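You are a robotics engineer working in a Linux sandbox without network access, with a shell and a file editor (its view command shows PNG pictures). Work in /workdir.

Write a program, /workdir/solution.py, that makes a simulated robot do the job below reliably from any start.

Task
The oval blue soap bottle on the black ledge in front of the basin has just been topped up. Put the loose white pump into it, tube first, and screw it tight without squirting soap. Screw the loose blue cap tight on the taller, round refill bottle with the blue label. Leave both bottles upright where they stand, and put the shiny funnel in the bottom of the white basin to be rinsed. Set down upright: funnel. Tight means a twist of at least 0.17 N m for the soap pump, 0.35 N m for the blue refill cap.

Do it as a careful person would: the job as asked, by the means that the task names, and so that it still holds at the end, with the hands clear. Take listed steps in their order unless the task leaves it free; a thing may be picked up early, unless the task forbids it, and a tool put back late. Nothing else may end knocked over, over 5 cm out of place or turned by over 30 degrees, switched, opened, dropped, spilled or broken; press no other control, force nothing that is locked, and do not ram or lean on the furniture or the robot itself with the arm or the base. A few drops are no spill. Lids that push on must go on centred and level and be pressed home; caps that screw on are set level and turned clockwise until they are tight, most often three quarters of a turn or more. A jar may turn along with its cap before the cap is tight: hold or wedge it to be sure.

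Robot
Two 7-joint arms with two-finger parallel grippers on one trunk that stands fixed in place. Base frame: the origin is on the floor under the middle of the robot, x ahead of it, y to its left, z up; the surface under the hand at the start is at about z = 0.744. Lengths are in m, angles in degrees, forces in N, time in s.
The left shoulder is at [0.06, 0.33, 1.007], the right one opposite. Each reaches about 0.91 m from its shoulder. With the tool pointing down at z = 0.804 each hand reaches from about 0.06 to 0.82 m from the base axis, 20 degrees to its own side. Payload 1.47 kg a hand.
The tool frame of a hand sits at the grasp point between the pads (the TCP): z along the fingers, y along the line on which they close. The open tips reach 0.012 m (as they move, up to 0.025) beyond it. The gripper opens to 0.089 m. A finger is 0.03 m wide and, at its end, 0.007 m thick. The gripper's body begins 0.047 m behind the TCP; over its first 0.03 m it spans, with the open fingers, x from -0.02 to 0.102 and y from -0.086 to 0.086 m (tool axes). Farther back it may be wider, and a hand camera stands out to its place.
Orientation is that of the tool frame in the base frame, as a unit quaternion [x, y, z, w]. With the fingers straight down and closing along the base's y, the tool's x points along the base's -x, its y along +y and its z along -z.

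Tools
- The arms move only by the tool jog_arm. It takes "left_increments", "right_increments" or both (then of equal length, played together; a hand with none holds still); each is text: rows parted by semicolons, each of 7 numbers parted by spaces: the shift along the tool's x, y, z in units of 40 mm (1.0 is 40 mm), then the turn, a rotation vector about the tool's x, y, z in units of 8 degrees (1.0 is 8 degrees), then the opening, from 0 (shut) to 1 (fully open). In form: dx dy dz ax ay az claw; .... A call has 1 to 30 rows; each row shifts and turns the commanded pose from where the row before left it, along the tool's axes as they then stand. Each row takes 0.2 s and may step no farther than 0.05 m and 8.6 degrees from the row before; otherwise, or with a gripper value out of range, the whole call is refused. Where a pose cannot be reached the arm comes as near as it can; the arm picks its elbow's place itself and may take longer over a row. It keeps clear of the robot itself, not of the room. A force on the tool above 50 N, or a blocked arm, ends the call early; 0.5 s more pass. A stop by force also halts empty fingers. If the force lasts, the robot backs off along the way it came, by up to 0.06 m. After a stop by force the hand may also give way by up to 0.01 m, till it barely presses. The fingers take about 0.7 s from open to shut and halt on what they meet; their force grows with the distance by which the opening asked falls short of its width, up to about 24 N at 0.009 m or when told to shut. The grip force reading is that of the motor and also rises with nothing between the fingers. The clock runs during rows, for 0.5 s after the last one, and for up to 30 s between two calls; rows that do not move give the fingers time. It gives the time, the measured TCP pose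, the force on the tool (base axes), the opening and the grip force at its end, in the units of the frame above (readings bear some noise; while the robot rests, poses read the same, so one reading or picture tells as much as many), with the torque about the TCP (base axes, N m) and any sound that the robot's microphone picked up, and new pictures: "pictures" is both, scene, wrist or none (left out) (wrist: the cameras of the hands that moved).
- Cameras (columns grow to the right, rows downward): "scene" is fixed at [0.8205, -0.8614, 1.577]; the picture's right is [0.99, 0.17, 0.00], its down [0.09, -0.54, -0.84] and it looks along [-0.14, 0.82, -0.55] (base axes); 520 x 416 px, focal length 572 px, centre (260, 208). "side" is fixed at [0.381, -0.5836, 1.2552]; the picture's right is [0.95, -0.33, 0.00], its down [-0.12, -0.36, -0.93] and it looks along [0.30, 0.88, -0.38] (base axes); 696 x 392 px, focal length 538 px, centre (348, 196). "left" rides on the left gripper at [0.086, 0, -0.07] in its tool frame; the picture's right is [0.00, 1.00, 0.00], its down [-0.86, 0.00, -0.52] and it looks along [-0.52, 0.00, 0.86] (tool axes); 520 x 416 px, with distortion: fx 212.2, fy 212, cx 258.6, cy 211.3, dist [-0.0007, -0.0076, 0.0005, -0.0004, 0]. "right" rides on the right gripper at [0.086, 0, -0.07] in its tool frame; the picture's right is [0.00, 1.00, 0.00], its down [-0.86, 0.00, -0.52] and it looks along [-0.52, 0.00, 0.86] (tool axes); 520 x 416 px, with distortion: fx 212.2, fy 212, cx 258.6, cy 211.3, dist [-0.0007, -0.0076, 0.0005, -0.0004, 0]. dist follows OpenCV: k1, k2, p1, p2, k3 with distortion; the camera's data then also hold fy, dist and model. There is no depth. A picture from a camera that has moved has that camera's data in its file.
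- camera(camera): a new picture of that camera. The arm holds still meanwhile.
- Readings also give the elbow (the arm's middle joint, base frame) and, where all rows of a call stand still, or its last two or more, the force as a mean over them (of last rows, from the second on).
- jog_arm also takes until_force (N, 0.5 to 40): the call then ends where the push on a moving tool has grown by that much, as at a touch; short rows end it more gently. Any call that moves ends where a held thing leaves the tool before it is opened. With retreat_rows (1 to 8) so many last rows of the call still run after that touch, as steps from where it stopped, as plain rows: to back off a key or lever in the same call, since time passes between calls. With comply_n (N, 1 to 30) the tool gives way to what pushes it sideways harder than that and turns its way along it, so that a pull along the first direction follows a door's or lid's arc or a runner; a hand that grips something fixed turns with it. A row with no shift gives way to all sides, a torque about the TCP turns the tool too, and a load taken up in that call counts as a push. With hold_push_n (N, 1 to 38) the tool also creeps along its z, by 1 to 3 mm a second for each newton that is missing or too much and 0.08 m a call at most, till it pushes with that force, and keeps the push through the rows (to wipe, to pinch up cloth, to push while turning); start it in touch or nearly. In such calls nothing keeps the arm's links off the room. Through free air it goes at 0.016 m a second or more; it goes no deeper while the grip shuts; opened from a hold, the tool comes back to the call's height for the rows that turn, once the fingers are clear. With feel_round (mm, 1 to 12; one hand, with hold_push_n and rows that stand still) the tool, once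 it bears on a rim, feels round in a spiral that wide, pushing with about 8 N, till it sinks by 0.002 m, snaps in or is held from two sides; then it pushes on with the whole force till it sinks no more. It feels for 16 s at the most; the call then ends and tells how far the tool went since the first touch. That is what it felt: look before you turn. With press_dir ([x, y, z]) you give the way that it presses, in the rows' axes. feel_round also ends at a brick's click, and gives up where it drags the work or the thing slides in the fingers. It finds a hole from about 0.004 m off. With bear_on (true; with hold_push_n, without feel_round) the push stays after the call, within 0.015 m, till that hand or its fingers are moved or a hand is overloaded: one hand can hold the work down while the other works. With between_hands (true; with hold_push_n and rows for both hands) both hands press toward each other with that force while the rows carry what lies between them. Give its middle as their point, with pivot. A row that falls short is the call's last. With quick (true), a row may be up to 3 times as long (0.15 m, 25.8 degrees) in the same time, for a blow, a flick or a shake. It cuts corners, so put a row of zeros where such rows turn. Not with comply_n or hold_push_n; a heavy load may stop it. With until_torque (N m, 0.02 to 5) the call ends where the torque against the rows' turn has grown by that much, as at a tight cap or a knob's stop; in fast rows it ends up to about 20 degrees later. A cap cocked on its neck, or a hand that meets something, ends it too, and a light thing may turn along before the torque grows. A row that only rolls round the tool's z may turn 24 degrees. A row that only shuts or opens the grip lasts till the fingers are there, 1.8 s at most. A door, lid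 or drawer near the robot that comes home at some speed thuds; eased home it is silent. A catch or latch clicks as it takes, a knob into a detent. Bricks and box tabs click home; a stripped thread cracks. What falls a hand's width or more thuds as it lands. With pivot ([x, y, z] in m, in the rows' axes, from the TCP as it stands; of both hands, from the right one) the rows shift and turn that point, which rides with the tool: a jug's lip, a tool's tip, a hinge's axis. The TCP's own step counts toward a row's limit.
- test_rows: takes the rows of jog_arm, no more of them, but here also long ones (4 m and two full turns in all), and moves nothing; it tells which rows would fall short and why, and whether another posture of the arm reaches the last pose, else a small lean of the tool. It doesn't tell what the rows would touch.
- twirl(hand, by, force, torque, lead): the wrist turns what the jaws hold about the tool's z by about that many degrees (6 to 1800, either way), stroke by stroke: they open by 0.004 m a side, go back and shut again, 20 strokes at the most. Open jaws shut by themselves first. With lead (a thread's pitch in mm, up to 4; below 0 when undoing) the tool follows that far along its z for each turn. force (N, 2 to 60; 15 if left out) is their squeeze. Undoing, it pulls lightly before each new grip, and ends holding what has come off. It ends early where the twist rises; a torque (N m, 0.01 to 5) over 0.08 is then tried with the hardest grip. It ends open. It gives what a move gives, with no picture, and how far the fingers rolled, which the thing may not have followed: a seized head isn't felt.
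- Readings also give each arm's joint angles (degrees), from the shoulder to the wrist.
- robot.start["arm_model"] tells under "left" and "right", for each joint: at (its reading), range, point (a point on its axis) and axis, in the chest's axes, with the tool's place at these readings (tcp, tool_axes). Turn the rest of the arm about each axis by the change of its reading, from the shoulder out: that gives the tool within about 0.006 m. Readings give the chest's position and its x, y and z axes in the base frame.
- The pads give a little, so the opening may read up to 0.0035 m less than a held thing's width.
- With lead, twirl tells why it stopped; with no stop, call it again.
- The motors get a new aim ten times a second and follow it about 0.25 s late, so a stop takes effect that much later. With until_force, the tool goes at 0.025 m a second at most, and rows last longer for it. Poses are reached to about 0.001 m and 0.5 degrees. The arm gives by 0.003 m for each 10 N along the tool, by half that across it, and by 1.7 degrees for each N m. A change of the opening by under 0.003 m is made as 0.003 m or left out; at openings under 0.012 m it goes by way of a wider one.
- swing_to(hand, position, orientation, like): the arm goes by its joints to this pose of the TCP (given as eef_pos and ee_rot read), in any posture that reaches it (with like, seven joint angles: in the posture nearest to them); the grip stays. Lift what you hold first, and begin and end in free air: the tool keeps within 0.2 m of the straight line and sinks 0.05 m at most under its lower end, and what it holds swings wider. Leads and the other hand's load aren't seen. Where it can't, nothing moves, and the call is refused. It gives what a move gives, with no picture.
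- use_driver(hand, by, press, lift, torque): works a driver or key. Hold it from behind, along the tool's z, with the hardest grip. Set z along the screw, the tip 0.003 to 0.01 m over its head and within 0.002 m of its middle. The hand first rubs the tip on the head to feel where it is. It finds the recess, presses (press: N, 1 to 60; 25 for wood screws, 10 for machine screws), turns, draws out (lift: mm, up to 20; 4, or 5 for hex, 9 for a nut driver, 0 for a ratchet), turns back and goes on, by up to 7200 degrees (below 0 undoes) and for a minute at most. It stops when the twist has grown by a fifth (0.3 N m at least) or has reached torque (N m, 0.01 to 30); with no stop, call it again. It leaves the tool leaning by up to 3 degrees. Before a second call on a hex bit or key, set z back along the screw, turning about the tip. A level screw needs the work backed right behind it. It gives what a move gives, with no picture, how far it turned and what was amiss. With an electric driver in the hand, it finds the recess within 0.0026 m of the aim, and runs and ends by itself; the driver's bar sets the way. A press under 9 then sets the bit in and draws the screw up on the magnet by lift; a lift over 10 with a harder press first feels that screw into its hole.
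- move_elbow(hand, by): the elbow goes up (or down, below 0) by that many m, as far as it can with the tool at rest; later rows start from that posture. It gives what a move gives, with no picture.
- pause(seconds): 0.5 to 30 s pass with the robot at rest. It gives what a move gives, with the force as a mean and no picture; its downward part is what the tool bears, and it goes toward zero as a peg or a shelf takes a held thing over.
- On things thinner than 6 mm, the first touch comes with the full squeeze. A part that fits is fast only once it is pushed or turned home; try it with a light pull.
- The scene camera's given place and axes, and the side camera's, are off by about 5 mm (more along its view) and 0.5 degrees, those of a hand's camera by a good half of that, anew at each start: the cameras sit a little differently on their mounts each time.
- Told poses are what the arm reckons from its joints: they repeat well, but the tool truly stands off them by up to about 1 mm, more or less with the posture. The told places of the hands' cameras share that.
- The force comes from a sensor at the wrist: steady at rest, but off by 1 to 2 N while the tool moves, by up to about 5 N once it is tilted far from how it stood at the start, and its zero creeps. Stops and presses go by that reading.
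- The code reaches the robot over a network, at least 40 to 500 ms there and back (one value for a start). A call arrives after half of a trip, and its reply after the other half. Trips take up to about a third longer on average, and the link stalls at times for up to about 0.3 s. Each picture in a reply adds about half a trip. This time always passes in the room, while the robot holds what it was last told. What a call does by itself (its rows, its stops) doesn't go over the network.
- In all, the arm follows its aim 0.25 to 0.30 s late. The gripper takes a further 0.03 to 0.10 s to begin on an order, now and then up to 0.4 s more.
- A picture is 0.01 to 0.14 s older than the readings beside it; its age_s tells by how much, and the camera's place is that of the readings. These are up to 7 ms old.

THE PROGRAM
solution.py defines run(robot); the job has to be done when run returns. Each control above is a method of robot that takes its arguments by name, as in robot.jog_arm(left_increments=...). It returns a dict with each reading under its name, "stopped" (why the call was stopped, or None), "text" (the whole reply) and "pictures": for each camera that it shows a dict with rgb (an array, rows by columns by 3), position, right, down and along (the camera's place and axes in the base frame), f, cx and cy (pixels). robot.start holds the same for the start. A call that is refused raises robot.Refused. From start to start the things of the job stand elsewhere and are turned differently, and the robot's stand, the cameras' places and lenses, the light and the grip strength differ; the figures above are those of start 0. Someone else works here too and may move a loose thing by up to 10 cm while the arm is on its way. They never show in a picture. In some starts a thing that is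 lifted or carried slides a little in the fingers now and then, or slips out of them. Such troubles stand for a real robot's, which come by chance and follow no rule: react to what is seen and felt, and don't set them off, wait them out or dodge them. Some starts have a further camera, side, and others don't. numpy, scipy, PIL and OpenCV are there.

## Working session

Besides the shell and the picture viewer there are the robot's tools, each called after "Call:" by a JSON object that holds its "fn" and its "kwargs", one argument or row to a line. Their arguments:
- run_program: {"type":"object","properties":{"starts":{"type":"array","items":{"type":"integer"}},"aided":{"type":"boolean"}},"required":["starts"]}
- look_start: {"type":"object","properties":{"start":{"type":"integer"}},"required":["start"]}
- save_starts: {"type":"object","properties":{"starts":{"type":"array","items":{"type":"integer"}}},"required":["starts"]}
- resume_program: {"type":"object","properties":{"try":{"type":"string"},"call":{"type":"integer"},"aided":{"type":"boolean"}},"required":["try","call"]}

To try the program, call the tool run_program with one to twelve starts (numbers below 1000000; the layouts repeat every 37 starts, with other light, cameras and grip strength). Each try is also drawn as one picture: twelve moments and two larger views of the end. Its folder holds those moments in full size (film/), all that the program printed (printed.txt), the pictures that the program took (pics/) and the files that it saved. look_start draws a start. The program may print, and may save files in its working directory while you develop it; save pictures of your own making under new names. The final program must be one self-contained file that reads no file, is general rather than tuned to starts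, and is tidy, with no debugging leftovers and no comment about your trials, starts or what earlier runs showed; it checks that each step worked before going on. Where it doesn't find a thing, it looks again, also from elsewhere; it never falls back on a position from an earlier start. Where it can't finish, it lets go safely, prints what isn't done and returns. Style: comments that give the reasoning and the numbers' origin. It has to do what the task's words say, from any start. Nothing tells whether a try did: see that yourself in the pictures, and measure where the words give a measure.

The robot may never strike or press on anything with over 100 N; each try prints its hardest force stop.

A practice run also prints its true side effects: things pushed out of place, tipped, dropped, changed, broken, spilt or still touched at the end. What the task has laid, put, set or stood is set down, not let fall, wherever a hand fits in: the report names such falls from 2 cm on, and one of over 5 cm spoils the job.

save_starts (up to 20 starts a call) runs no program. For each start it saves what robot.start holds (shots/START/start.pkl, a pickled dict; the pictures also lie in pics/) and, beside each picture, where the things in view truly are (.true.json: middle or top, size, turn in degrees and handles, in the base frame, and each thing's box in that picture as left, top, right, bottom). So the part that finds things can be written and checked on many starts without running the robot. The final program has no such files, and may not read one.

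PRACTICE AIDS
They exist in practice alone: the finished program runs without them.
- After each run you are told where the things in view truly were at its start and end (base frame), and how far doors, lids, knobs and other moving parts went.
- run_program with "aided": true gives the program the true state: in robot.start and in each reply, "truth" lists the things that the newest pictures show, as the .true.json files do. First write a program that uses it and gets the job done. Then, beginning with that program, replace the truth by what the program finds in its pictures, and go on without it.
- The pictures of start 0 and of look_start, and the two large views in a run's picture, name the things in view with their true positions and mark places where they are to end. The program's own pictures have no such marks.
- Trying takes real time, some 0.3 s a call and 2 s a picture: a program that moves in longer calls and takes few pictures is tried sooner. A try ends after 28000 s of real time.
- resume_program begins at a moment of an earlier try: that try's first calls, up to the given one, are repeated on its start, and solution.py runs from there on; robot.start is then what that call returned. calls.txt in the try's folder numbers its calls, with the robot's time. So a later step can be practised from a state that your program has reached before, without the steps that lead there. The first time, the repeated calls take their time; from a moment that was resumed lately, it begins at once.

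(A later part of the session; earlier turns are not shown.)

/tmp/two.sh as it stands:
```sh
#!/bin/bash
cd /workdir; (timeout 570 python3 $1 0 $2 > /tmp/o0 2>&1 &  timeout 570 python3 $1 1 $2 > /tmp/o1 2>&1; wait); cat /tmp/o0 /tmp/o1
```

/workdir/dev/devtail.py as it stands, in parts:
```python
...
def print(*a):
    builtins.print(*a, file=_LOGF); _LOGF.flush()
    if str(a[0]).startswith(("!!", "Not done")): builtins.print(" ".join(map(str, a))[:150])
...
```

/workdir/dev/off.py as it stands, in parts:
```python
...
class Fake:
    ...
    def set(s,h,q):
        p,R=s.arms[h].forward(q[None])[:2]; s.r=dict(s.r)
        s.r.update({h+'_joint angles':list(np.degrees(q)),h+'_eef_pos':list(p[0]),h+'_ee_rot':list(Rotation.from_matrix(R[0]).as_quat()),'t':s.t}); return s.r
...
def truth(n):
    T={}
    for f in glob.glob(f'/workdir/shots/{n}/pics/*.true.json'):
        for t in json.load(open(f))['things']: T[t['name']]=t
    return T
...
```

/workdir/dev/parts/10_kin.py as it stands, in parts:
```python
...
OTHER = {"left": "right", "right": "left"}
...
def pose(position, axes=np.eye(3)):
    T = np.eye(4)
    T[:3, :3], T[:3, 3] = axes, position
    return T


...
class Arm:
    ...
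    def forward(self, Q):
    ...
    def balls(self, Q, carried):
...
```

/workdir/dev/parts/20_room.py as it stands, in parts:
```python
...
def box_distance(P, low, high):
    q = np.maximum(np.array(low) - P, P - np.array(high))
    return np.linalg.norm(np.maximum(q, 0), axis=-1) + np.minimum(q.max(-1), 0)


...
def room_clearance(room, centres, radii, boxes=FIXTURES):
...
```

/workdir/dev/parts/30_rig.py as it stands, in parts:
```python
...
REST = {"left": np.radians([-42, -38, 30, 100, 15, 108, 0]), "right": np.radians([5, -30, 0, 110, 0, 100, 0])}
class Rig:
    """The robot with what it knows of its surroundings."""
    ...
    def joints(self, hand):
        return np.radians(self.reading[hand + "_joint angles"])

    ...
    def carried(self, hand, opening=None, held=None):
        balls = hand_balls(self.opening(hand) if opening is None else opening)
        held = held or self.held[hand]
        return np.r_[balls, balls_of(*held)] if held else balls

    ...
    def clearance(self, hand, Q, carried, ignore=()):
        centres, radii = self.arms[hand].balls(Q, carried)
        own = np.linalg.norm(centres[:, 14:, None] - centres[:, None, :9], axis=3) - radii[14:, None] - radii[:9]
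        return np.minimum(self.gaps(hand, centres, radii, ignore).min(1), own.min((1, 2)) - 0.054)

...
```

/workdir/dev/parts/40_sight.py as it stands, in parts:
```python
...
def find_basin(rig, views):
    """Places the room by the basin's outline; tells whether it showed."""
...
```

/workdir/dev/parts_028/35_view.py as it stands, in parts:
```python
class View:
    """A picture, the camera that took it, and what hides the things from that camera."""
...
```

Call:
{"fn": "save_starts", "kwargs": {
  "starts": [159,160,161,162,163,164,165,166,167,185,186,187,188,189,190,191,192,193,194,195]
}}

```text
shots/159: start.pkl, pics/000_scene.true.json, pics/000_right.true.json, pics/000_left.true.json, pics/000_side.true.json
shots/160: start.pkl, pics/000_scene.true.json, pics/000_right.true.json, pics/000_left.true.json, pics/000_side.true.json
shots/161: start.pkl, pics/000_scene.true.json, pics/000_right.true.json, pics/000_left.true.json, pics/000_side.true.json
shots/162: start.pkl, pics/000_scene.true.json, pics/000_right.true.json, pics/000_left.true.json, pics/000_side.true.json
shots/163: start.pkl, pics/000_scene.true.json, pics/000_right.true.json, pics/000_left.true.json, pics/000_side.true.json
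shots/164: start.pkl, pics/000_scene.true.json, pics/000_right.true.json, pics/000_left.true.json, pics/000_side.true.json
shots/165: start.pkl, pics/000_scene.true.json, pics/000_right.true.json, pics/000_left.true.json, pics/000_side.true.json
shots/166: start.pkl, pics/000_scene.true.json, pics/000_right.true.json, pics/000_left.true.json, pics/000_side.true.json
shots/167: start.pkl, pics/000_scene.true.json, pics/000_right.true.json, pics/000_left.true.json, pics/000_side.true.json
shots/185: start.pkl, pics/000_scene.true.json, pics/000_right.true.json, pics/000_left.true.json, pics/000_side.true.json
shots/186: start.pkl, pics/000_scene.true.json, pics/000_right.true.json, pics/000_left.true.json, pics/000_side.true.json
shots/187: start.pkl, pics/000_scene.true.json, pics/000_right.true.json, pics/000_left.true.json, pics/000_side.true.json
shots/188: start.pkl, pics/000_scene.true.json, pics/000_right.true.json, pics/000_left.true.json, pics/000_side.true.json
shots/189: start.pkl, pics/000_scene.true.json, pics/000_right.true.json, pics/000_left.true.json, pics/000_side.true.json
shots/190: start.pkl, pics/000_scene.true.json, pics/000_right.true.json, pics/000_left.true.json, pics/000_side.true.json
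shots/191: start.pkl, pics/000_scene.true.json, pics/000_right.true.json, pics/000_left.true.json, pics/000_side.true.json
shots/192: start.pkl, pics/000_scene.true.json, pics/000_right.true.json, pics/000_left.true.json, pics/000_side.true.json
shots/193: start.pkl, pics/000_scene.true.json, pics/000_right.true.json, pics/000_left.true.json, pics/000_side.true.json
shots/194: start.pkl, pics/000_scene.true.json, pics/000_right.true.json, pics/000_left.true.json, pics/000_side.true.json
shots/195: start.pkl, pics/000_scene.true.json, pics/000_right.true.json, pics/000_left.true.json, pics/000_side.true.json
```

Call:
{"fn": "save_starts", "kwargs": {
  "starts": [196,197,198,199,200,201,202,203,204,222,223,224,225,226,227,228,229,230,231,232]
}}

```text
shots/196: start.pkl, pics/000_scene.true.json, pics/000_right.true.json, pics/000_left.true.json, pics/000_side.true.json
shots/197: start.pkl, pics/000_scene.true.json, pics/000_right.true.json, pics/000_left.true.json, pics/000_side.true.json
shots/198: start.pkl, pics/000_scene.true.json, pics/000_right.true.json, pics/000_left.true.json, pics/000_side.true.json
shots/199: start.pkl, pics/000_scene.true.json, pics/000_right.true.json, pics/000_left.true.json, pics/000_side.true.json
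shots/200: start.pkl, pics/000_scene.true.json, pics/000_right.true.json, pics/000_left.true.json, pics/000_side.true.json
shots/201: start.pkl, pics/000_scene.true.json, pics/000_right.true.json, pics/000_left.true.json, pics/000_side.true.json
shots/202: start.pkl, pics/000_scene.true.json, pics/000_right.true.json, pics/000_left.true.json, pics/000_side.true.json
shots/203: start.pkl, pics/000_scene.true.json, pics/000_right.true.json, pics/000_left.true.json, pics/000_side.true.json
shots/204: start.pkl, pics/000_scene.true.json, pics/000_right.true.json, pics/000_left.true.json, pics/000_side.true.json
shots/222: start.pkl, pics/000_scene.true.json, pics/000_right.true.json, pics/000_left.true.json, pics/000_side.true.json
shots/223: start.pkl, pics/000_scene.true.json, pics/000_right.true.json, pics/000_left.true.json, pics/000_side.true.json
shots/224: start.pkl, pics/000_scene.true.json, pics/000_right.true.json, pics/000_left.true.json, pics/000_side.true.json
shots/225: start.pkl, pics/000_scene.true.json, pics/000_right.true.json, pics/000_left.true.json, pics/000_side.true.json
shots/226: start.pkl, pics/000_scene.true.json, pics/000_right.true.json, pics/000_left.true.json, pics/000_side.true.json
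shots/227: start.pkl, pics/000_scene.true.json, pics/000_right.true.json, pics/000_left.true.json, pics/000_side.true.json
shots/228: start.pkl, pics/000_scene.true.json, pics/000_right.true.json, pics/000_left.true.json, pics/000_side.true.json
shots/229: start.pkl, pics/000_scene.true.json, pics/000_right.true.json, pics/000_left.true.json, pics/000_side.true.json
shots/230: start.pkl, pics/000_scene.true.json, pics/000_right.true.json, pics/000_left.true.json, pics/000_side.true.json
shots/231: start.pkl, pics/000_scene.true.json, pics/000_right.true.json, pics/000_left.true.json, pics/000_side.true.json
shots/232: start.pkl, pics/000_scene.true.json, pics/000_right.true.json, pics/000_left.true.json, pics/000_side.true.json
```

```bash
cd /workdir; cat > /tmp/s4.py <<'E'
exec(open('/workdir/dev/off.py').read())
part=int(sys.argv[1]); E=[]
for n in sorted(int(d.split('/')[-1]) for d in glob.glob('/workdir/shots/*'))[part::2]:
    r=Rig(Fake(n)); s=r.robot.start; B=np.array(truth(n%37)['basin']['top'])
    ok=find_basin(r,[View(p) for p in s['pictures'].values()])
    e=(r.room[:2,3]-B[:2])*1000 if ok else [99,99]; E.append(e)
    c=[r.clearance(h,r.joints(h)[None],r.carried(h))[0] for h in OTHER]
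    L,R=np.array(s['left_eef_pos']),np.array(s['right_eef_pos'])
    if not ok or np.abs(e).max()>14 or min(c)<.005 or L[1]>.42 or L[0]<.3 or R[0]<.3 or R[1]<-.2: print(n,n%37,B[:2],len(s['pictures']),np.round(e),np.array(c),L,np.round(s['left_joint angles']),R,flush=True)
print(np.mean(E,0),np.std(E,0),np.abs(E).max(0))
E
/tmp/two.sh /tmp/s4.py | cut -c1-200
```

```text
8 8 [0.766 0.22 ] 4 [-2. -1.] [0.005 0.046] [0.489 0.379 1.065] [-30. -10.  22. 111.   4.  78. 170.] [ 0.389 -0.04   1.077]
12 12 [0.916 0.17 ] 4 [-10.  -0.] [0.002 0.046] [0.333 0.206 1.12 ] [  60.  -37.  -23.  121.  -14.   94. -140.] [ 0.487 -0.095  1.089]
75 1 [0.816 0.22 ] 4 [0. 4.] [-0.016  0.046] [0.167 0.835 1.027] [-145.   31.   85.   97.  -31.   82.  124.] [ 0.387 -0.058  1.094]
88 14 [0.766 0.27 ] 4 [-1.  3.] [0.011 0.046] [0.452 0.437 1.094] [-75. -23.  48. 110.  17.  86. 149.] [ 0.392 -0.002  1.122]
148 0 [0.916 0.17 ] 4 [-7. -1.] [-0.011  0.046] [0.357 0.296 1.147] [  52.  -38.  -27.  115.  -17.   99. -153.] [ 0.382 -0.081  1.119]
150 2 [0.866 0.22 ] 4 [-2. -4.] [0.001 0.046] [0.471 0.404 1.06 ] [-66. -19.  47. 114.  14.  80. 157.] [ 0.391 -0.007  1.154]
154 6 [0.916 0.17 ] 4 [-2. -7.] [0.003 0.046] [0.387 0.253 1.111] [  52.  -31.  -27.  118.  -14.   90. -152.] [ 0.389 -0.046  1.082]
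191 6 [0.916 0.17 ] 4 [-3. -4.] [-0.013  0.046] [0.397 0.239 1.101] [  53.  -29.  -28.  118.  -13.   88. -151.] [ 0.387 -0.062  1.059]
193 8 [0.766 0.22 ] 4 [-2.  8.] [0.001 0.046] [0.372 0.276 1.1  ] [  19.  -31.   -7.  124.   -4.   87. -166.] [ 0.461 -0.039  1.125]
195 10 [0.766 0.22 ] 4 [ 3. -4.] [-0.011  0.046] [0.371 0.277 1.108] [  18.  -31.   -6.  122.   -3.   89. -167.] [ 0.387 -0.059  1.091]
201 16 [0.766 0.22 ] 4 [-4. -8.] [-0.002  0.046] [0.459 0.383 1.067] [-23. -15.  14. 116.   4.  79. 169.] [ 0.391 -0.031  1.076]
228 6 [0.916 0.17 ] 4 [-2. -6.] [-0.006  0.046] [0.374 0.274 1.101] [  53.  -37.  -29.  123.  -17.   90. -151.] [ 0.376 -0.109  1.11 ]
[-1.749 -1.085] [3.668 4.8  ] [10.058  9.986]
1 1 [0.816 0.22 ] 4 [-5. -6.] [-0.013  0.046] [0.37  0.279 1.093] [  26.  -32.  -12.  125.   -6.   87. -164.] [ 0.463 -0.013  1.11 ]
11 11 [0.766 0.22 ] 4 [ 0. -1.] [-0.014  0.046] [0.376 0.27  1.135] [  21.  -29.   -7.  116.   -3.   93. -165.] [ 0.389 -0.046  1.059]
13 13 [0.916 0.17 ] 4 [-10.   1.] [-0.001  0.046] [0.408 0.216 1.093] [  46.  -24.  -22.  117.   -9.   85. -154.] [ 0.375 -0.115  1.136]
93 19 [0.766 0.27 ] 4 [-3. -3.] [0.    0.046] [0.456 0.431 1.087] [-81. -26.  53. 110.  20.  86. 147.] [0.463 0.018 1.086]
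114 3 [0.816 0.27 ] 4 [-3.  1.] [-0.01   0.046] [0.352 0.301 1.126] [  42.  -38.  -22.  121.  -14.   95. -157.] [ 0.389 -0.052  1.138]
126 15 [0.816 0.22 ] 4 [-6. -3.] [-0.02   0.046] [0.375 0.272 1.095] [  30.  -32.  -14.  124.   -7.   87. -161.] [ 0.457 -0.07   1.151]
149 1 [0.816 0.22 ] 4 [ 7. -0.] [0.002 0.046] [0.361 0.289 1.129] [  28.  -33.  -13.  119.   -7.   93. -164.] [ 0.389 -0.035  1.084]
167 19 [0.766 0.27 ] 4 [-5. -6.] [-0.012  0.046] [0.476 0.437 1.063] [-38. -10.  21. 111.   4.  78. 162.] [0.391 0.026 1.077]
196 11 [0.766 0.22 ] 4 [-4. -4.] [-0.001  0.046] [0.425 0.409 1.052] [-70. -32.  45. 122.  22.  82. 147.] [ 0.458 -0.069  1.155]
227 5 [0.866 0.22 ] 4 [-7. -2.] [-0.002  0.046] [0.364 0.286 1.093] [  43.  -37.  -24.  126.  -14.   89. -156.] [ 0.463 -0.026  1.05 ]
[-1.611 -1.662] [3.36  2.957] [9.796 7.476]
```

```bash
cd /workdir; cat > /tmp/s5.py <<'E'
exec(open('/workdir/dev/off.py').read())
r=Rig(Fake(75)); r.room=pose([.816,.22,0]); h='left'
C,R=r.arms[h].balls(r.joints(h)[None],r.carried(h))
for c,rad in list(zip(C[0],R))[:14]+list(zip(C[0],R))[-6:]: print(c,round(rad,3),round(float(room_clearance(r.room,c[None],np.array([rad]))[0]),3), round(float(box_distance(c-[.816,.22,0],(-.72,.275,0),(.3,.475,2.5))-rad),3))
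print(np.degrees(r.arms[h].low),np.degrees(r.arms[h].high))
s=r.robot.start; v=View(s['pictures']['left'])
def floor(u,w,z=0):
    d=v.camera[:3,:3]@[(u-v.centre[0])/v.focal[0],(w-v.centre[1])/v.focal[1],1]; return v.camera[:3,3]+d*(z-v.camera[2,3])/d[2]
for p in ((225,92),(234,212),(223,86),(182,92),(220,0),(176,0)): print(p,floor(*p))
im=(255*(s['pictures']['left']['rgb'][:,:,::-1]/160).clip(0,1)**0.6).astype(np.uint8); cv2.imwrite('/tmp/m.png',cv2.resize(im,None,fx=2,fy=2))
E
python3 /tmp/s5.py
```

```text
[0.06  0.33  0.867] 0.076 0.046 0.093
[0.06  0.33  1.007] 0.076 0.085 0.093
[0.106 0.396 1.007] 0.066 0.028 0.033
[0.051 0.409 1.095] 0.071 0.015 0.026
[-0.02   0.385  1.171] 0.071 0.074 0.088
[-0.021  0.452  1.267] 0.071 0.038 0.054
[-0.1    0.496  1.213] 0.066 0.034 0.13
[-0.079  0.537  1.235] 0.066 0.055 0.109
[-0.036  0.579  1.294] 0.066 0.051 0.066
[0.026 0.624 1.299] 0.061 -0.005 0.009
[0.067 0.668 1.291] 0.066 -0.016 -0.037
[0.125 0.7   1.282] 0.061 0.019 -0.056
[0.171 0.741 1.274] 0.061 0.06 -0.015
[0.125 0.772 1.274] 0.066 0.086 0.011
[0.167 0.835 1.096] 0.023 0.192 0.117
[0.081 0.835 1.105] 0.02 0.195 0.121
[0.111 0.835 1.133] 0.013 0.202 0.127
[0.167 0.835 1.197] 0.048 0.167 0.092
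[0.167 0.835 1.237] 0.052 0.163 0.088
[0.167 0.835 1.277] 0.06 0.155 0.08
[-175. -116. -175.   -3. -175.  -95. -175.] [175. 118. 175. 181. 175. 178. 175.]
(225, 92) [0.119 0.685 0.   ]
(234, 212) [0.755 0.688 0.   ]
(223, 86) [0.096 0.678 0.   ]
(182, 92) [0.119 0.491 0.   ]
(220, 0) [-0.184  0.691  0.   ]
(176, 0) [-0.184  0.525  0.   ]
```

View /tmp/m.png

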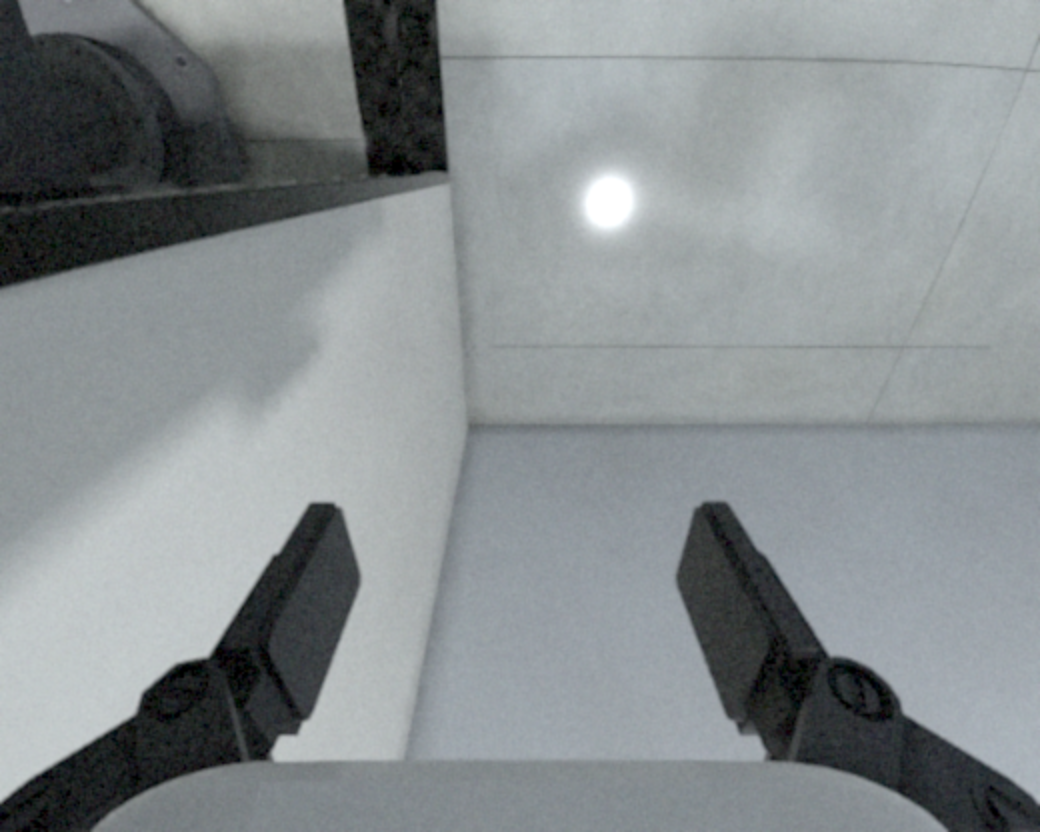

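```bash
cd /workdir; cat > /tmp/s5.py <<'E'
exec(open('/workdir/dev/off.py').read())
import itertools
r=Rig(Fake(75)); r.room=pose([.816,.22,0]); h='left'; r.robot.set('right',REST['right']); r.reading=r.robot.set(h,r.joints(h))
q0=r.joints(h); car=r.carried(h); arm=r.arms[h]
def prof(a,b):
    Q=np.linspace(a,b,25); return r.clearance(h,Q,car)
# via postures: search for those with straight-line connection to both ends
rs=np.random.default_rng(0); best=[]
V=np.radians(rs.uniform([-175,-60,-60,60,-90,-30,-60],[0,60,150,178,90,110,170],(6000,7)))
c=r.clearance(h,V,car); V=V[c>.02]; print(len(V))
for v in V:
    a=prof(q0,v)
    if a[:4].min()<-.017 or a[4:].min()<.005: continue
    b=prof(v,REST[h]).min(); best.append((min(a[4:].min(),b),v))
best.sort(key=lambda e:-e[0]); print(len(best))
for m,v in best[:12]: print(round(m,3),np.round(np.degrees(v)),arm.forward(v[None])[0][0],arm.forward(v[None])[2][0,3])
E
python3 /tmp/s5.py
```

```text
663
0
```

```bash
cd /workdir; cat > /tmp/s5.py <<'E'
exec(open('/workdir/dev/off.py').read())
r=Rig(Fake(75)); r.room=pose([.816,.22,0]); h='left'; r.robot.set('right',REST['right']); r.reading=r.robot.set(h,r.joints(h))
q0=r.joints(h); car=r.carried(h); arm=r.arms[h]
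for j in range(7):
    for s in (-1,1):
        Q=np.array([q0+s*np.radians(a)*np.eye(7)[j] for a in (5,10,20,40,70)]); print(j+1,s,r.clearance(h,Q,car),arm.forward(Q)[0][2], arm.forward(Q)[2][2,3])
for q in ([-145,0,85,20,-30,80,124],[-145,0,85,5,-30,80,124],[-145,0,85,170,-30,80,124]):
    Q=np.radians([q]); print(q,arm.forward(Q)[0][0],arm.forward(Q)[2][0,3:6].ravel(),r.clearance(h,Q,car))
E
python3 /tmp/s5.py
```

```text
1 -1 [-0.002  0.007 -0.013 -0.068 -0.199] [-0.012  0.841  1.027] [-0.075  0.42   1.256]
1 1 [-0.031 -0.054 -0.063 -0.109 -0.108] [0.334 0.768 1.027] [0.014 0.486 1.256]
2 -1 [-0.033 -0.05  -0.082 -0.11  -0.126] [0.183 0.824 1.094] [0.042 0.407 1.294]
2 1 [ 0.004  0.007 -0.013 -0.032 -0.019] [0.172 0.832 0.957] [-0.099  0.504  1.189]
3 -1 [ 0.     0.015  0.008 -0.026 -0.19 ] [0.011 0.841 0.949] [-0.051  0.465  1.247]
3 1 [-0.03  -0.044 -0.076 -0.103 -0.015] [0.305 0.772 1.115] [-0.024  0.45   1.266]
4 -1 [-0.011 -0.005  0.009  0.015 -0.01 ] [0.117 0.91  1.163] [-0.036  0.46   1.256]
4 1 [-0.021 -0.026 -0.04  -0.085 -0.113] [0.182 0.721 0.911] [-0.036  0.46   1.256]
5 -1 [-0.016 -0.016 -0.016 -0.015 -0.012] [0.102 0.881 1.041] [-0.036  0.46   1.256]
5 1 [-0.016 -0.016 -0.016 -0.014 -0.01 ] [0.235 0.792 1.041] [-0.036  0.46   1.256]
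6 -1 [-0.016 -0.016 -0.016 -0.016 -0.016] [0.212 0.901 1.068] [-0.036  0.46   1.256]
6 1 [-0.016 -0.016 -0.016 -0.016 -0.016] [0.118 0.761 1.016] [-0.036  0.46   1.256]
7 -1 [-0.016 -0.016 -0.016 -0.016 -0.016] [0.167 0.835 1.027] [-0.036  0.46   1.256]
7 1 [-0.016 -0.016 -0.016 -0.016 -0.016] [0.167 0.835 1.027] [-0.036  0.46   1.256]
[-145, 0, 85, 20, -30, 80, 124] [0.123 0.668 1.691] [0.086 0.375 1.3   0.109 0.414 1.648 0.109 0.414 1.648] [-0.073]
[-145, 0, 85, 5, -30, 80, 124] [0.067 0.573 1.748] [0.086 0.375 1.3   0.063 0.334 1.648 0.063 0.334 1.648] [-0.038]
[-145, 0, 85, 170, -30, 80, 124] [-0.033  0.398  0.826] [0.086 0.375 1.3   0.154 0.493 0.976 0.154 0.493 0.976] [-0.077]
```

```bash
cd /workdir; cat > /tmp/s5.py <<'E'
exec(open('/workdir/dev/off.py').read())
r=Rig(Fake(75)); r.room=pose([.816,.22,0]); h='left'; r.robot.set('right',REST['right']); r.reading=r.robot.set(h,r.joints(h))
q0=r.joints(h); car=r.carried(h); arm=r.arms[h]
def prof(a,b):
    Q=np.linspace(a,b,20); return r.clearance(h,Q,car)
rs=np.random.default_rng(0); best=[]
V=np.radians(rs.uniform([-175,-60,-60,0,-90,-30,-60],[0,60,150,110,90,110,170],(8000,7)))
c=r.clearance(h,V,car); V=V[c>.02]; print(len(V)); A=[];B=[]
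for v in V:
    a=prof(q0,v)
    if a[:3].min()>-.017 and a[3:].min()>.003: A.append(v)
    if len(B)<150 and prof(v,REST[h]).min()>.015: B.append(v)
print(len(A),len(B))
for a in A:
    for b in sorted(B,key=lambda b:np.linalg.norm((a-b)[:5]))[:10]:
        m=prof(a,b).min()
        if m>.005: best.append((m,a,b))
best.sort(key=lambda e:-e[0]); print(len(best))
for m,a,b in best[:8]: print(round(m,3),np.round(np.degrees(a)),arm.forward(a[None])[0][0],np.round(np.degrees(b)),arm.forward(b[None])[0][0])
for a in A[:10]: print(np.round(np.degrees(a)),arm.forward(a[None])[0][0])
E
python3 /tmp/s5.py
```

```text
1311
1 150
4
0.034 [-121.  -25.  -45.    7.   65.   67.  104.] [0.169 0.223 1.82 ] [-138.  -42.   27.    5.   48.   93.    1.] [0.526 0.242 1.568]
0.026 [-121.  -25.  -45.    7.   65.   67.  104.] [0.169 0.223 1.82 ] [-148.  -48.   32.   30.   73.   86.  164.] [0.607 0.386 1.529]
0.02 [-121.  -25.  -45.    7.   65.   67.  104.] [0.169 0.223 1.82 ] [-117.  -39.   48.   51.   43.   81.   88.] [0.538 0.387 1.522]
0.007 [-121.  -25.  -45.    7.   65.   67.  104.] [0.169 0.223 1.82 ] [-111.  -36.   29.   31.   89.   46.   78.] [0.408 0.105 1.777]
[-121.  -25.  -45.    7.   65.   67.  104.] [0.169 0.223 1.82 ]
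```

```bash
cd /workdir && ls && ls dev dev/parts && wc -l dev/parts/*
```

```text
__pycache__
dev
pics
runs
shots
solution.py
start0
dev:
cam.py
data.py
devtail.py
errs.py
events.sh
exp.sh
lib0.py
live.py
logs.py
mont.py
off.py
parts
parts_028
parts_aided_backup
parts_before_wiring
pecks.py
plan.py
rep.py
res.py
run_aided.py
short.sh
stubs.py
summ.py
vis.py

dev/parts:
10_kin.py
20_room.py
25_shapes.py
30_rig.py
35_view.py
40_sight.py
50_steps.py
60_run.py
  143 dev/parts/10_kin.py
   59 dev/parts/20_room.py
   50 dev/parts/25_shapes.py
  252 dev/parts/30_rig.py
  117 dev/parts/35_view.py
  119 dev/parts/40_sight.py
  406 dev/parts/50_steps.py
   28 dev/parts/60_run.py
 1174 total
```

```bash
cd /workdir && cat dev/parts/10_kin.py dev/parts/20_room.py dev/parts/25_shapes.py
```

```text
import copy
import math

import cv2
import numpy as np
from scipy import ndimage, optimize
from scipy.spatial.distance import cdist
from scipy.spatial.transform import Rotation

UP = np.array([0.0, 0.0, 1.0])
OTHER = {"left": "right", "right": "left"}
LEDGE_Z = 0.744
OPEN = 0.0889


def unit(v):
    return np.asarray(v, float) / np.linalg.norm(v)


def heading(degrees):
    return np.array([math.cos(math.radians(degrees)), math.sin(math.radians(degrees)), 0.0])


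def azimuth(v):
    return math.degrees(math.atan2(v[1], v[0]))


def tilt(T):
    return math.degrees(math.acos(min(1, T[2, 2])))


def turn(axis, degrees):
    return Rotation.from_rotvec(unit(axis) * math.radians(degrees)).as_matrix()


def pose(position, axes=np.eye(3)):
    T = np.eye(4)
    T[:3, :3], T[:3, 3] = axes, position
    return T


def place(T, points):
    return np.asarray(points) @ T[:3, :3].T + T[:3, 3]


def shifted(T, by):
    return pose(T[:3, 3] + by, T[:3, :3])


def backed(T, by):
    return shifted(T, -by * T[:3, 2])


def about(centre, degrees):
    R = turn(UP, degrees)
    return pose(centre - R @ centre, R)


def tool_axes(facing, lean):
    """lean 0: fingers down, camera toward azimuth `facing`; lean 90: fingers point that way, camera on top."""
    x = heading(facing)
    down = np.column_stack([x, np.cross(-UP, x), -UP])
    return down @ turn([0, 1, 0], lean)


def distance(A, B):
    """How far a point near the fingers may move between two poses."""
    return np.linalg.norm(A[:3, 3] - B[:3, 3]) + 0.03 * np.abs(A - B)[:3, :3].max()


def between(A, B, step, degrees):
    spin = Rotation.from_matrix(A[:3, :3].T @ B[:3, :3]).as_rotvec()
    way = B[:3, 3] - A[:3, 3]
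    n = max(1, math.ceil(np.linalg.norm(way) / step), math.ceil(math.degrees(np.linalg.norm(spin)) / degrees))
    return [pose(A[:3, 3] + way * i / n, A[:3, :3] @ Rotation.from_rotvec(spin * i / n).as_matrix())
            for i in range(1, n + 1)]


def tip_reach(opening):
    swing = 0.0355 - (OPEN - opening) / 2
    return math.sqrt(0.055 ** 2 - swing ** 2) - 0.030


def hand_balls(opening):
    y, z = opening / 2, tip_reach(opening)
    half = [(x, y + 0.004, z - back, 0.004) for x in (-0.011, 0.011) for back in (0.006, 0.018)]
    half += [(x, y + 0.005, z - 0.031, 0.0065) for x in (-0.009, 0.009)]
    half += [(0, y + 0.009, z - 0.047, 0.014), (0, y + 0.026, z - 0.061, 0.016),
             (0, 0.03, -0.068, 0.023), (0, 0.024, -0.095, 0.034), (0, 0.018, -0.13, 0.04), (-0.043, 0.009, -0.096, 0.02)]
    middle = [(0, 0, -0.069, 0.023), (0.086, 0, -0.078, 0.02), (0.056, 0, -0.106, 0.013),
              (0, 0, -0.17, 0.048), (0, 0, -0.21, 0.052), (0, 0, -0.25, 0.06)]
    return np.array(half + [(x, -y, z, r) for x, y, z, r in half] + middle)


class Arm:
    def __init__(self, start, hand):
        model = start["arm_model"][hand]
        chest = pose(start["chest position"], np.array(start["chest axes"]).T)
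        self.zero = np.radians(model["at"])
        self.low, self.high = np.radians(model["range"]).T
        self.points = place(chest, model["point"])
        self.axes = np.array([unit(chest[:3, :3] @ a) for a in model["axis"]])
        self.tool = chest @ pose(model["tcp"], Rotation.from_matrix(np.array(model["tool_axes"]).T).as_matrix())
        self.cross = np.array([np.cross(np.eye(3), a) for a in self.axes])

    def forward(self, Q):
        angle = (Q - self.zero)[..., None, None]
        turns = np.eye(3) + np.sin(angle) * self.cross + (1 - np.cos(angle)) * (self.cross @ self.cross)
        R, t = np.tile(np.eye(3), (len(Q), 1, 1)), np.zeros((len(Q), 3))
        points, axes = [], []
        for j in range(7):
            points.append(R @ self.points[j] + t)
            axes.append(R @ self.axes[j])
            R = R @ turns[:, j]
            t = points[-1] - R @ self.points[j]
        return R @ self.tool[:3, 3] + t, R @ self.tool[:3, :3], np.stack(points, 1), np.stack(axes, 1)

    def solve(self, Q, T, rounds):
        for i in range(rounds + 1):
            tcp, R, points, axes = self.forward(Q)
            miss = np.c_[T[:3, 3] - tcp, 0.25 * Rotation.from_matrix(T[:3, :3] @ R.transpose(0, 2, 1)).as_rotvec()]
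            J = np.concatenate([np.cross(axes, tcp[:, None] - points), 0.25 * axes], 2)
            JJ = J.transpose(0, 2, 1) @ J
            if i == rounds:
                return Q, np.sqrt(np.abs(np.linalg.eigvalsh(JJ)[:, 0])) * (np.linalg.norm(miss, axis=1) < 0.001)
            step = (J @ np.linalg.solve(JJ + 1e-4 * np.eye(6), miss[..., None]))[..., 0]
            step /= np.maximum(1, np.abs(step).max(1, keepdims=True) / 0.5)
            Q = np.clip(Q + step, self.low, self.high)

    def balls(self, Q, carried):
        tcp, R, points, axes = self.forward(Q)
        shoulder, top, elbow, wrist = points[:, 1], points[:, 2], points[:, 3], points[:, 4]
        along = axes[:, 4] * np.sign(np.sum(axes[:, 4] * (wrist - elbow), 1, keepdims=True))
        links = [(shoulder - 0.14 * UP, 0.07), (shoulder, 0.07), (shoulder - 0.08 * axes[:, 1], 0.06),
                 (0.65 * shoulder + 0.35 * top - 0.06 * axes[:, 1], 0.065), (0.35 * shoulder + 0.65 * top, 0.065),
                 (elbow - 0.02 * axes[:, 3], 0.065), (elbow + 0.085 * axes[:, 3], 0.06),
                 (0.65 * elbow + 0.35 * (wrist - 0.22 * along) + 0.075 * axes[:, 3], 0.06),
                 (wrist - 0.25 * along + 0.03 * axes[:, 3], 0.06), (wrist - 0.18 * along, 0.055),
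                 (wrist - 0.12 * along - 0.01 * axes[:, 5], 0.06), (wrist - 0.06 * along - 0.04 * axes[:, 5], 0.055),
                 (wrist - 0.055 * axes[:, 5], 0.055), (wrist, 0.06)]
        centres = np.concatenate([np.stack([centre for centre, _ in links], 1),
                                  tcp[:, None] + carried[:, :3] @ R.transpose(0, 2, 1)], 1)
        return centres, np.r_[[radius + 0.006 for _, radius in links], carried[:, 3]]


class Unfinished(Exception):
    """A step did not work out; the text says why."""


def box_distance(P, low, high):
    q = np.maximum(np.array(low) - P, P - np.array(high))
    return np.linalg.norm(np.maximum(q, 0), axis=-1) + np.minimum(q.max(-1), 0)


def rim_distance(P):
    q = np.abs(P[..., :2]) / RIM + 1e-9
    size = np.linalg.norm(q, 4, -1)
    return (size - 1) / np.linalg.norm((q / size[..., None]) ** 3 / RIM, axis=-1)


RIM, RIM_Z, BASIN_Z = (0.1755, 0.2375), 0.874, 0.78
LEDGE_X, COUNTER_Y, WALL_Y = -0.307, -0.262, 0.275
TOPS = [((LEDGE_X, -1.2, 0), (0.3, 0.3, LEDGE_Z)), ((-0.72, -1.2, 0), (0.3, COUNTER_Y, LEDGE_Z))]
FIXTURES = [((-0.72, WALL_Y, 0), (0.3, 0.4, 2.5)),  # side wall
            ((-0.735, WALL_Y - 0.005, 0), (-0.69, 0.4, 2.5)),  # door frame at its end
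            ((0.24, -1.2, 0), (0.4, 0.4, 2.5)),  # back wall
            ((-0.29, 0.225, 1.2), (0.06, 0.3, 1.36)),  # towel hook
            ((0.08, -0.03, 0.98), (0.3, 0.03, 1.1)),  # tap
            ((-0.30, -1.2, 0), (0.3, -0.55, 1.0))]  # toiletries on the counter
CLUTTER = [((LEDGE_X, -0.5, 0), (-0.17, WALL_Y, 0.92))]
OWN_STAND = [((-0.3, -0.45, 0), (0.175, 0.45, 0.745)), ((-0.15, -0.03, 0), (-0.08, 0.03, 2.0)),
             ((-0.15, -0.09, 1.45), (0.06, 0.09, 2.0)), ((-0.5, -1.0, 0), (-0.2, 1.0, 2.0))]


def room_clearance(room, centres, radii, boxes=FIXTURES):
    P = place(np.linalg.inv(room), centres)
    out, z = rim_distance(P), P[..., 2]
    bowl = np.stack([out + 0.2 * np.maximum(0, RIM_Z - 0.03 - z), z], -1)
    solid = [box_distance(P, *box) for box in boxes] + [box_distance(centres, *box) for box in OWN_STAND]
    solid.append(box_distance(bowl, (-0.015, 0), (0, RIM_Z)))
    level = [box_distance(P, *box) for box in TOPS] + [box_distance(bowl, (-1, 0), (-0.01, BASIN_Z))]
    return np.minimum(np.min(solid, 0) - radii, 5 * (np.min(level, 0) - radii))


def ring(radius, z, r, n=8):
    return [(radius * math.cos(2 * math.pi * i / n), radius * math.sin(2 * math.pi * i / n), z, r) for i in range(n)]


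BALLS = {
    "soap": np.array([(x, 0, z, 0.029) for x in (-0.013, 0.013) for z in (0.03, 0.05, 0.068)]
                     + [(0, 0, 0.086, 0.025), (0, 0, 0.11, 0.015)]),
    "refill": np.array([(0, 0, z, 0.035) for z in (0.03, 0.05, 0.07, 0.09, 0.105, 0.118)] + [(0, 0, 0.16, 0.018)]),
    "cap": np.array(ring(0.009, 0.009, 0.008, 4)),
    "funnel": np.array(ring(0.03, 0.007, 0.006) + [(0, 0, 0.022, 0.021), (0, 0, 0.05, 0.007), (0, 0, 0.072, 0.006)]),
    "pump": np.array([(0, 0, 0, 0.0135), (0, 0, 0.02, 0.007), (0, 0, 0.036, 0.009), (0.018, 0, 0.037, 0.006),
                      (0.032, 0, 0.036, 0.006), (0, 0, -0.022, 0.007), (0, 0, -0.04, 0.004), (0, 0, -0.06, 0.003),
                      (-0.002, 0, -0.08, 0.003), (-0.005, 0, -0.106, 0.003)]),
}


def balls_of(name, T):
    return np.c_[place(T, BALLS[name][:, :3]), BALLS[name][:, 3]]


BRIGHT, DARK, BLUE, NAVY = (1, 0, 0.3, 0), (-1, 0, 0, 0), (0, 1.5, 0, 0), (0, 1.5, 0.3, 0)
MILKY, GLASS = (0.4, 0.5, 0.6, 0), (0, 1, 0.3, 0)
LILAC, CREAM, CLEAR = (0.25, 0, 0.5, 14), (0.35, 0, 0.55, -14), (0.5, 0, 0.6, 0)


def rings(profile, n=32, squareness=2):
    """Points round the z axis for rows (z, radius) or (z, half length, half width), in mm."""
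    angles = np.linspace(0, 2 * np.pi, n, endpoint=False)
    x, y = np.array([np.cos(angles), np.sin(angles)]) / np.linalg.norm([np.cos(angles), np.sin(angles)], squareness, 0)
    return np.concatenate([np.c_[row[1] * x, row[-1] * y, np.full(n, row[0])] for row in profile]) / 1000


def block(xs, ys, zs):
    return np.array([(x, y, z) for x in xs for y in ys for z in zs]) / 1000


def finger_shape(opening):
    """The blade, pad and rib of each finger, and the knuckles, links and body behind them."""
    tip = np.array([0, opening / 2, tip_reach(opening)])
    blade = [block((-13.8, 13.8), ys, zs) for ys, zs in (((0, 2.5), (-37.8, -2)), ((2.5, 7.5), (-40, -0.5)), ((2.5, 10.5), (-40, -18.5)))]
    joints = [block((-14, 17), (2.5, 15), (-62, -41)) + tip,
              np.r_[block((-14, 14), (8, 20), (-46,)) + tip, block((-14, 14), (8, 50), (-72,)) + tip * (1, 1, 0.6)]]
    return ([(part + tip) * (1, side, 1) for part in blade for side in (1, -1)],
            [part * (1, side, 1) for part in joints for side in (1, -1)] + [block((-37, 37), (-40, 40), (-80, -50.5))])


BOTTLE = {"pump": "soap", "cap": "refill"}
WIDTH = {"pump": 0.0285, "cap": 0.033, "funnel": 0.0105, "soap": 0.079, "refill": 0.0645}
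GRIP_Z = {"pump": -0.006, "cap": 0.002, "funnel": 0.052}
SEAT_Z = {"pump": 0.8645, "cap": 0.9055}
BASIN = [(rings([(872, 175.5, 237), (840, 174, 235), (805, 171, 228), (770, 155, 215), (750, 125, 175)], 64, 4.1), BRIGHT),
         (rings([(872, 175.5, 237)], 64, 4.1), BRIGHT), (rings([(780, 28)]), DARK)]
COLLAR = [(rings(profile), LILAC) for profile in ([(-8.5, 14.5), (7, 14.5), (8.5, 12.7)], [(8.5, 7.6), (14.5, 7.6)],
                                                  [(14.5, 3.7), (25.5, 3.7)], [(25.5, 6.3), (34.5, 6.3)])]
HEAD = [(block((6, 35.7), (-2, 2), (31.5, 35)), LILAC),
        (np.r_[rings([(35, 10.7), (40, 10.7), (41.5, 8.2)]), block((35.7,), (-4.1, 4.1), (34, 39))], LILAC)]
CHAMBER = [(rings([(-8.5, 6.1), (-24, 6.1), (-27, 3.6)]), LILAC), (rings([(-27, 3.6), (-42, 3.4)]), LILAC)]
TUBE = [rings([(z, 2.15)], 12) + (x / 1000, 0, 0) for x, z in ((0, -42), (-0.5, -65), (-2.5, -88), (-6, -109.5))]
SHAPES = {
    "soap": [(rings([(2, 31.5, 21.5), (8, 37.5, 27.5), (20, 39, 29.5), (35, 40, 29), (50, 38, 28.5), (64, 35.5, 25.5)], 32, 2.1), BLUE),
             (rings([(64, 36, 26), (80, 29.5, 22.5), (90, 24, 19.5), (100, 14.5, 13), (105, 11)]), GLASS),
             (rings([(105, 12), (121.5, 12)]), GLASS), (rings([(122.5, 12)]), BRIGHT)],
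    "refill": [(rings([(-1, 32), (4, 34.3), (120, 33.1), (128, 30.7), (135, 28), (141, 24), (155, 13.2)]), MILKY),
               (rings([(155, 13), (171.5, 13)]), MILKY)],
    "cap": [(rings([(0, 16.5), (16.5, 16.5), (18, 15)]), NAVY)],
    "funnel": [(rings([(1, 36), (4, 36), (42, 7)]), CREAM), (rings([(42, 5.2), (78.5, 3.8)]), CREAM)],
    "pump": COLLAR + HEAD + CHAMBER + [(np.r_[a, b], CLEAR) for a, b in zip(TUBE, TUBE[1:])],
}
```

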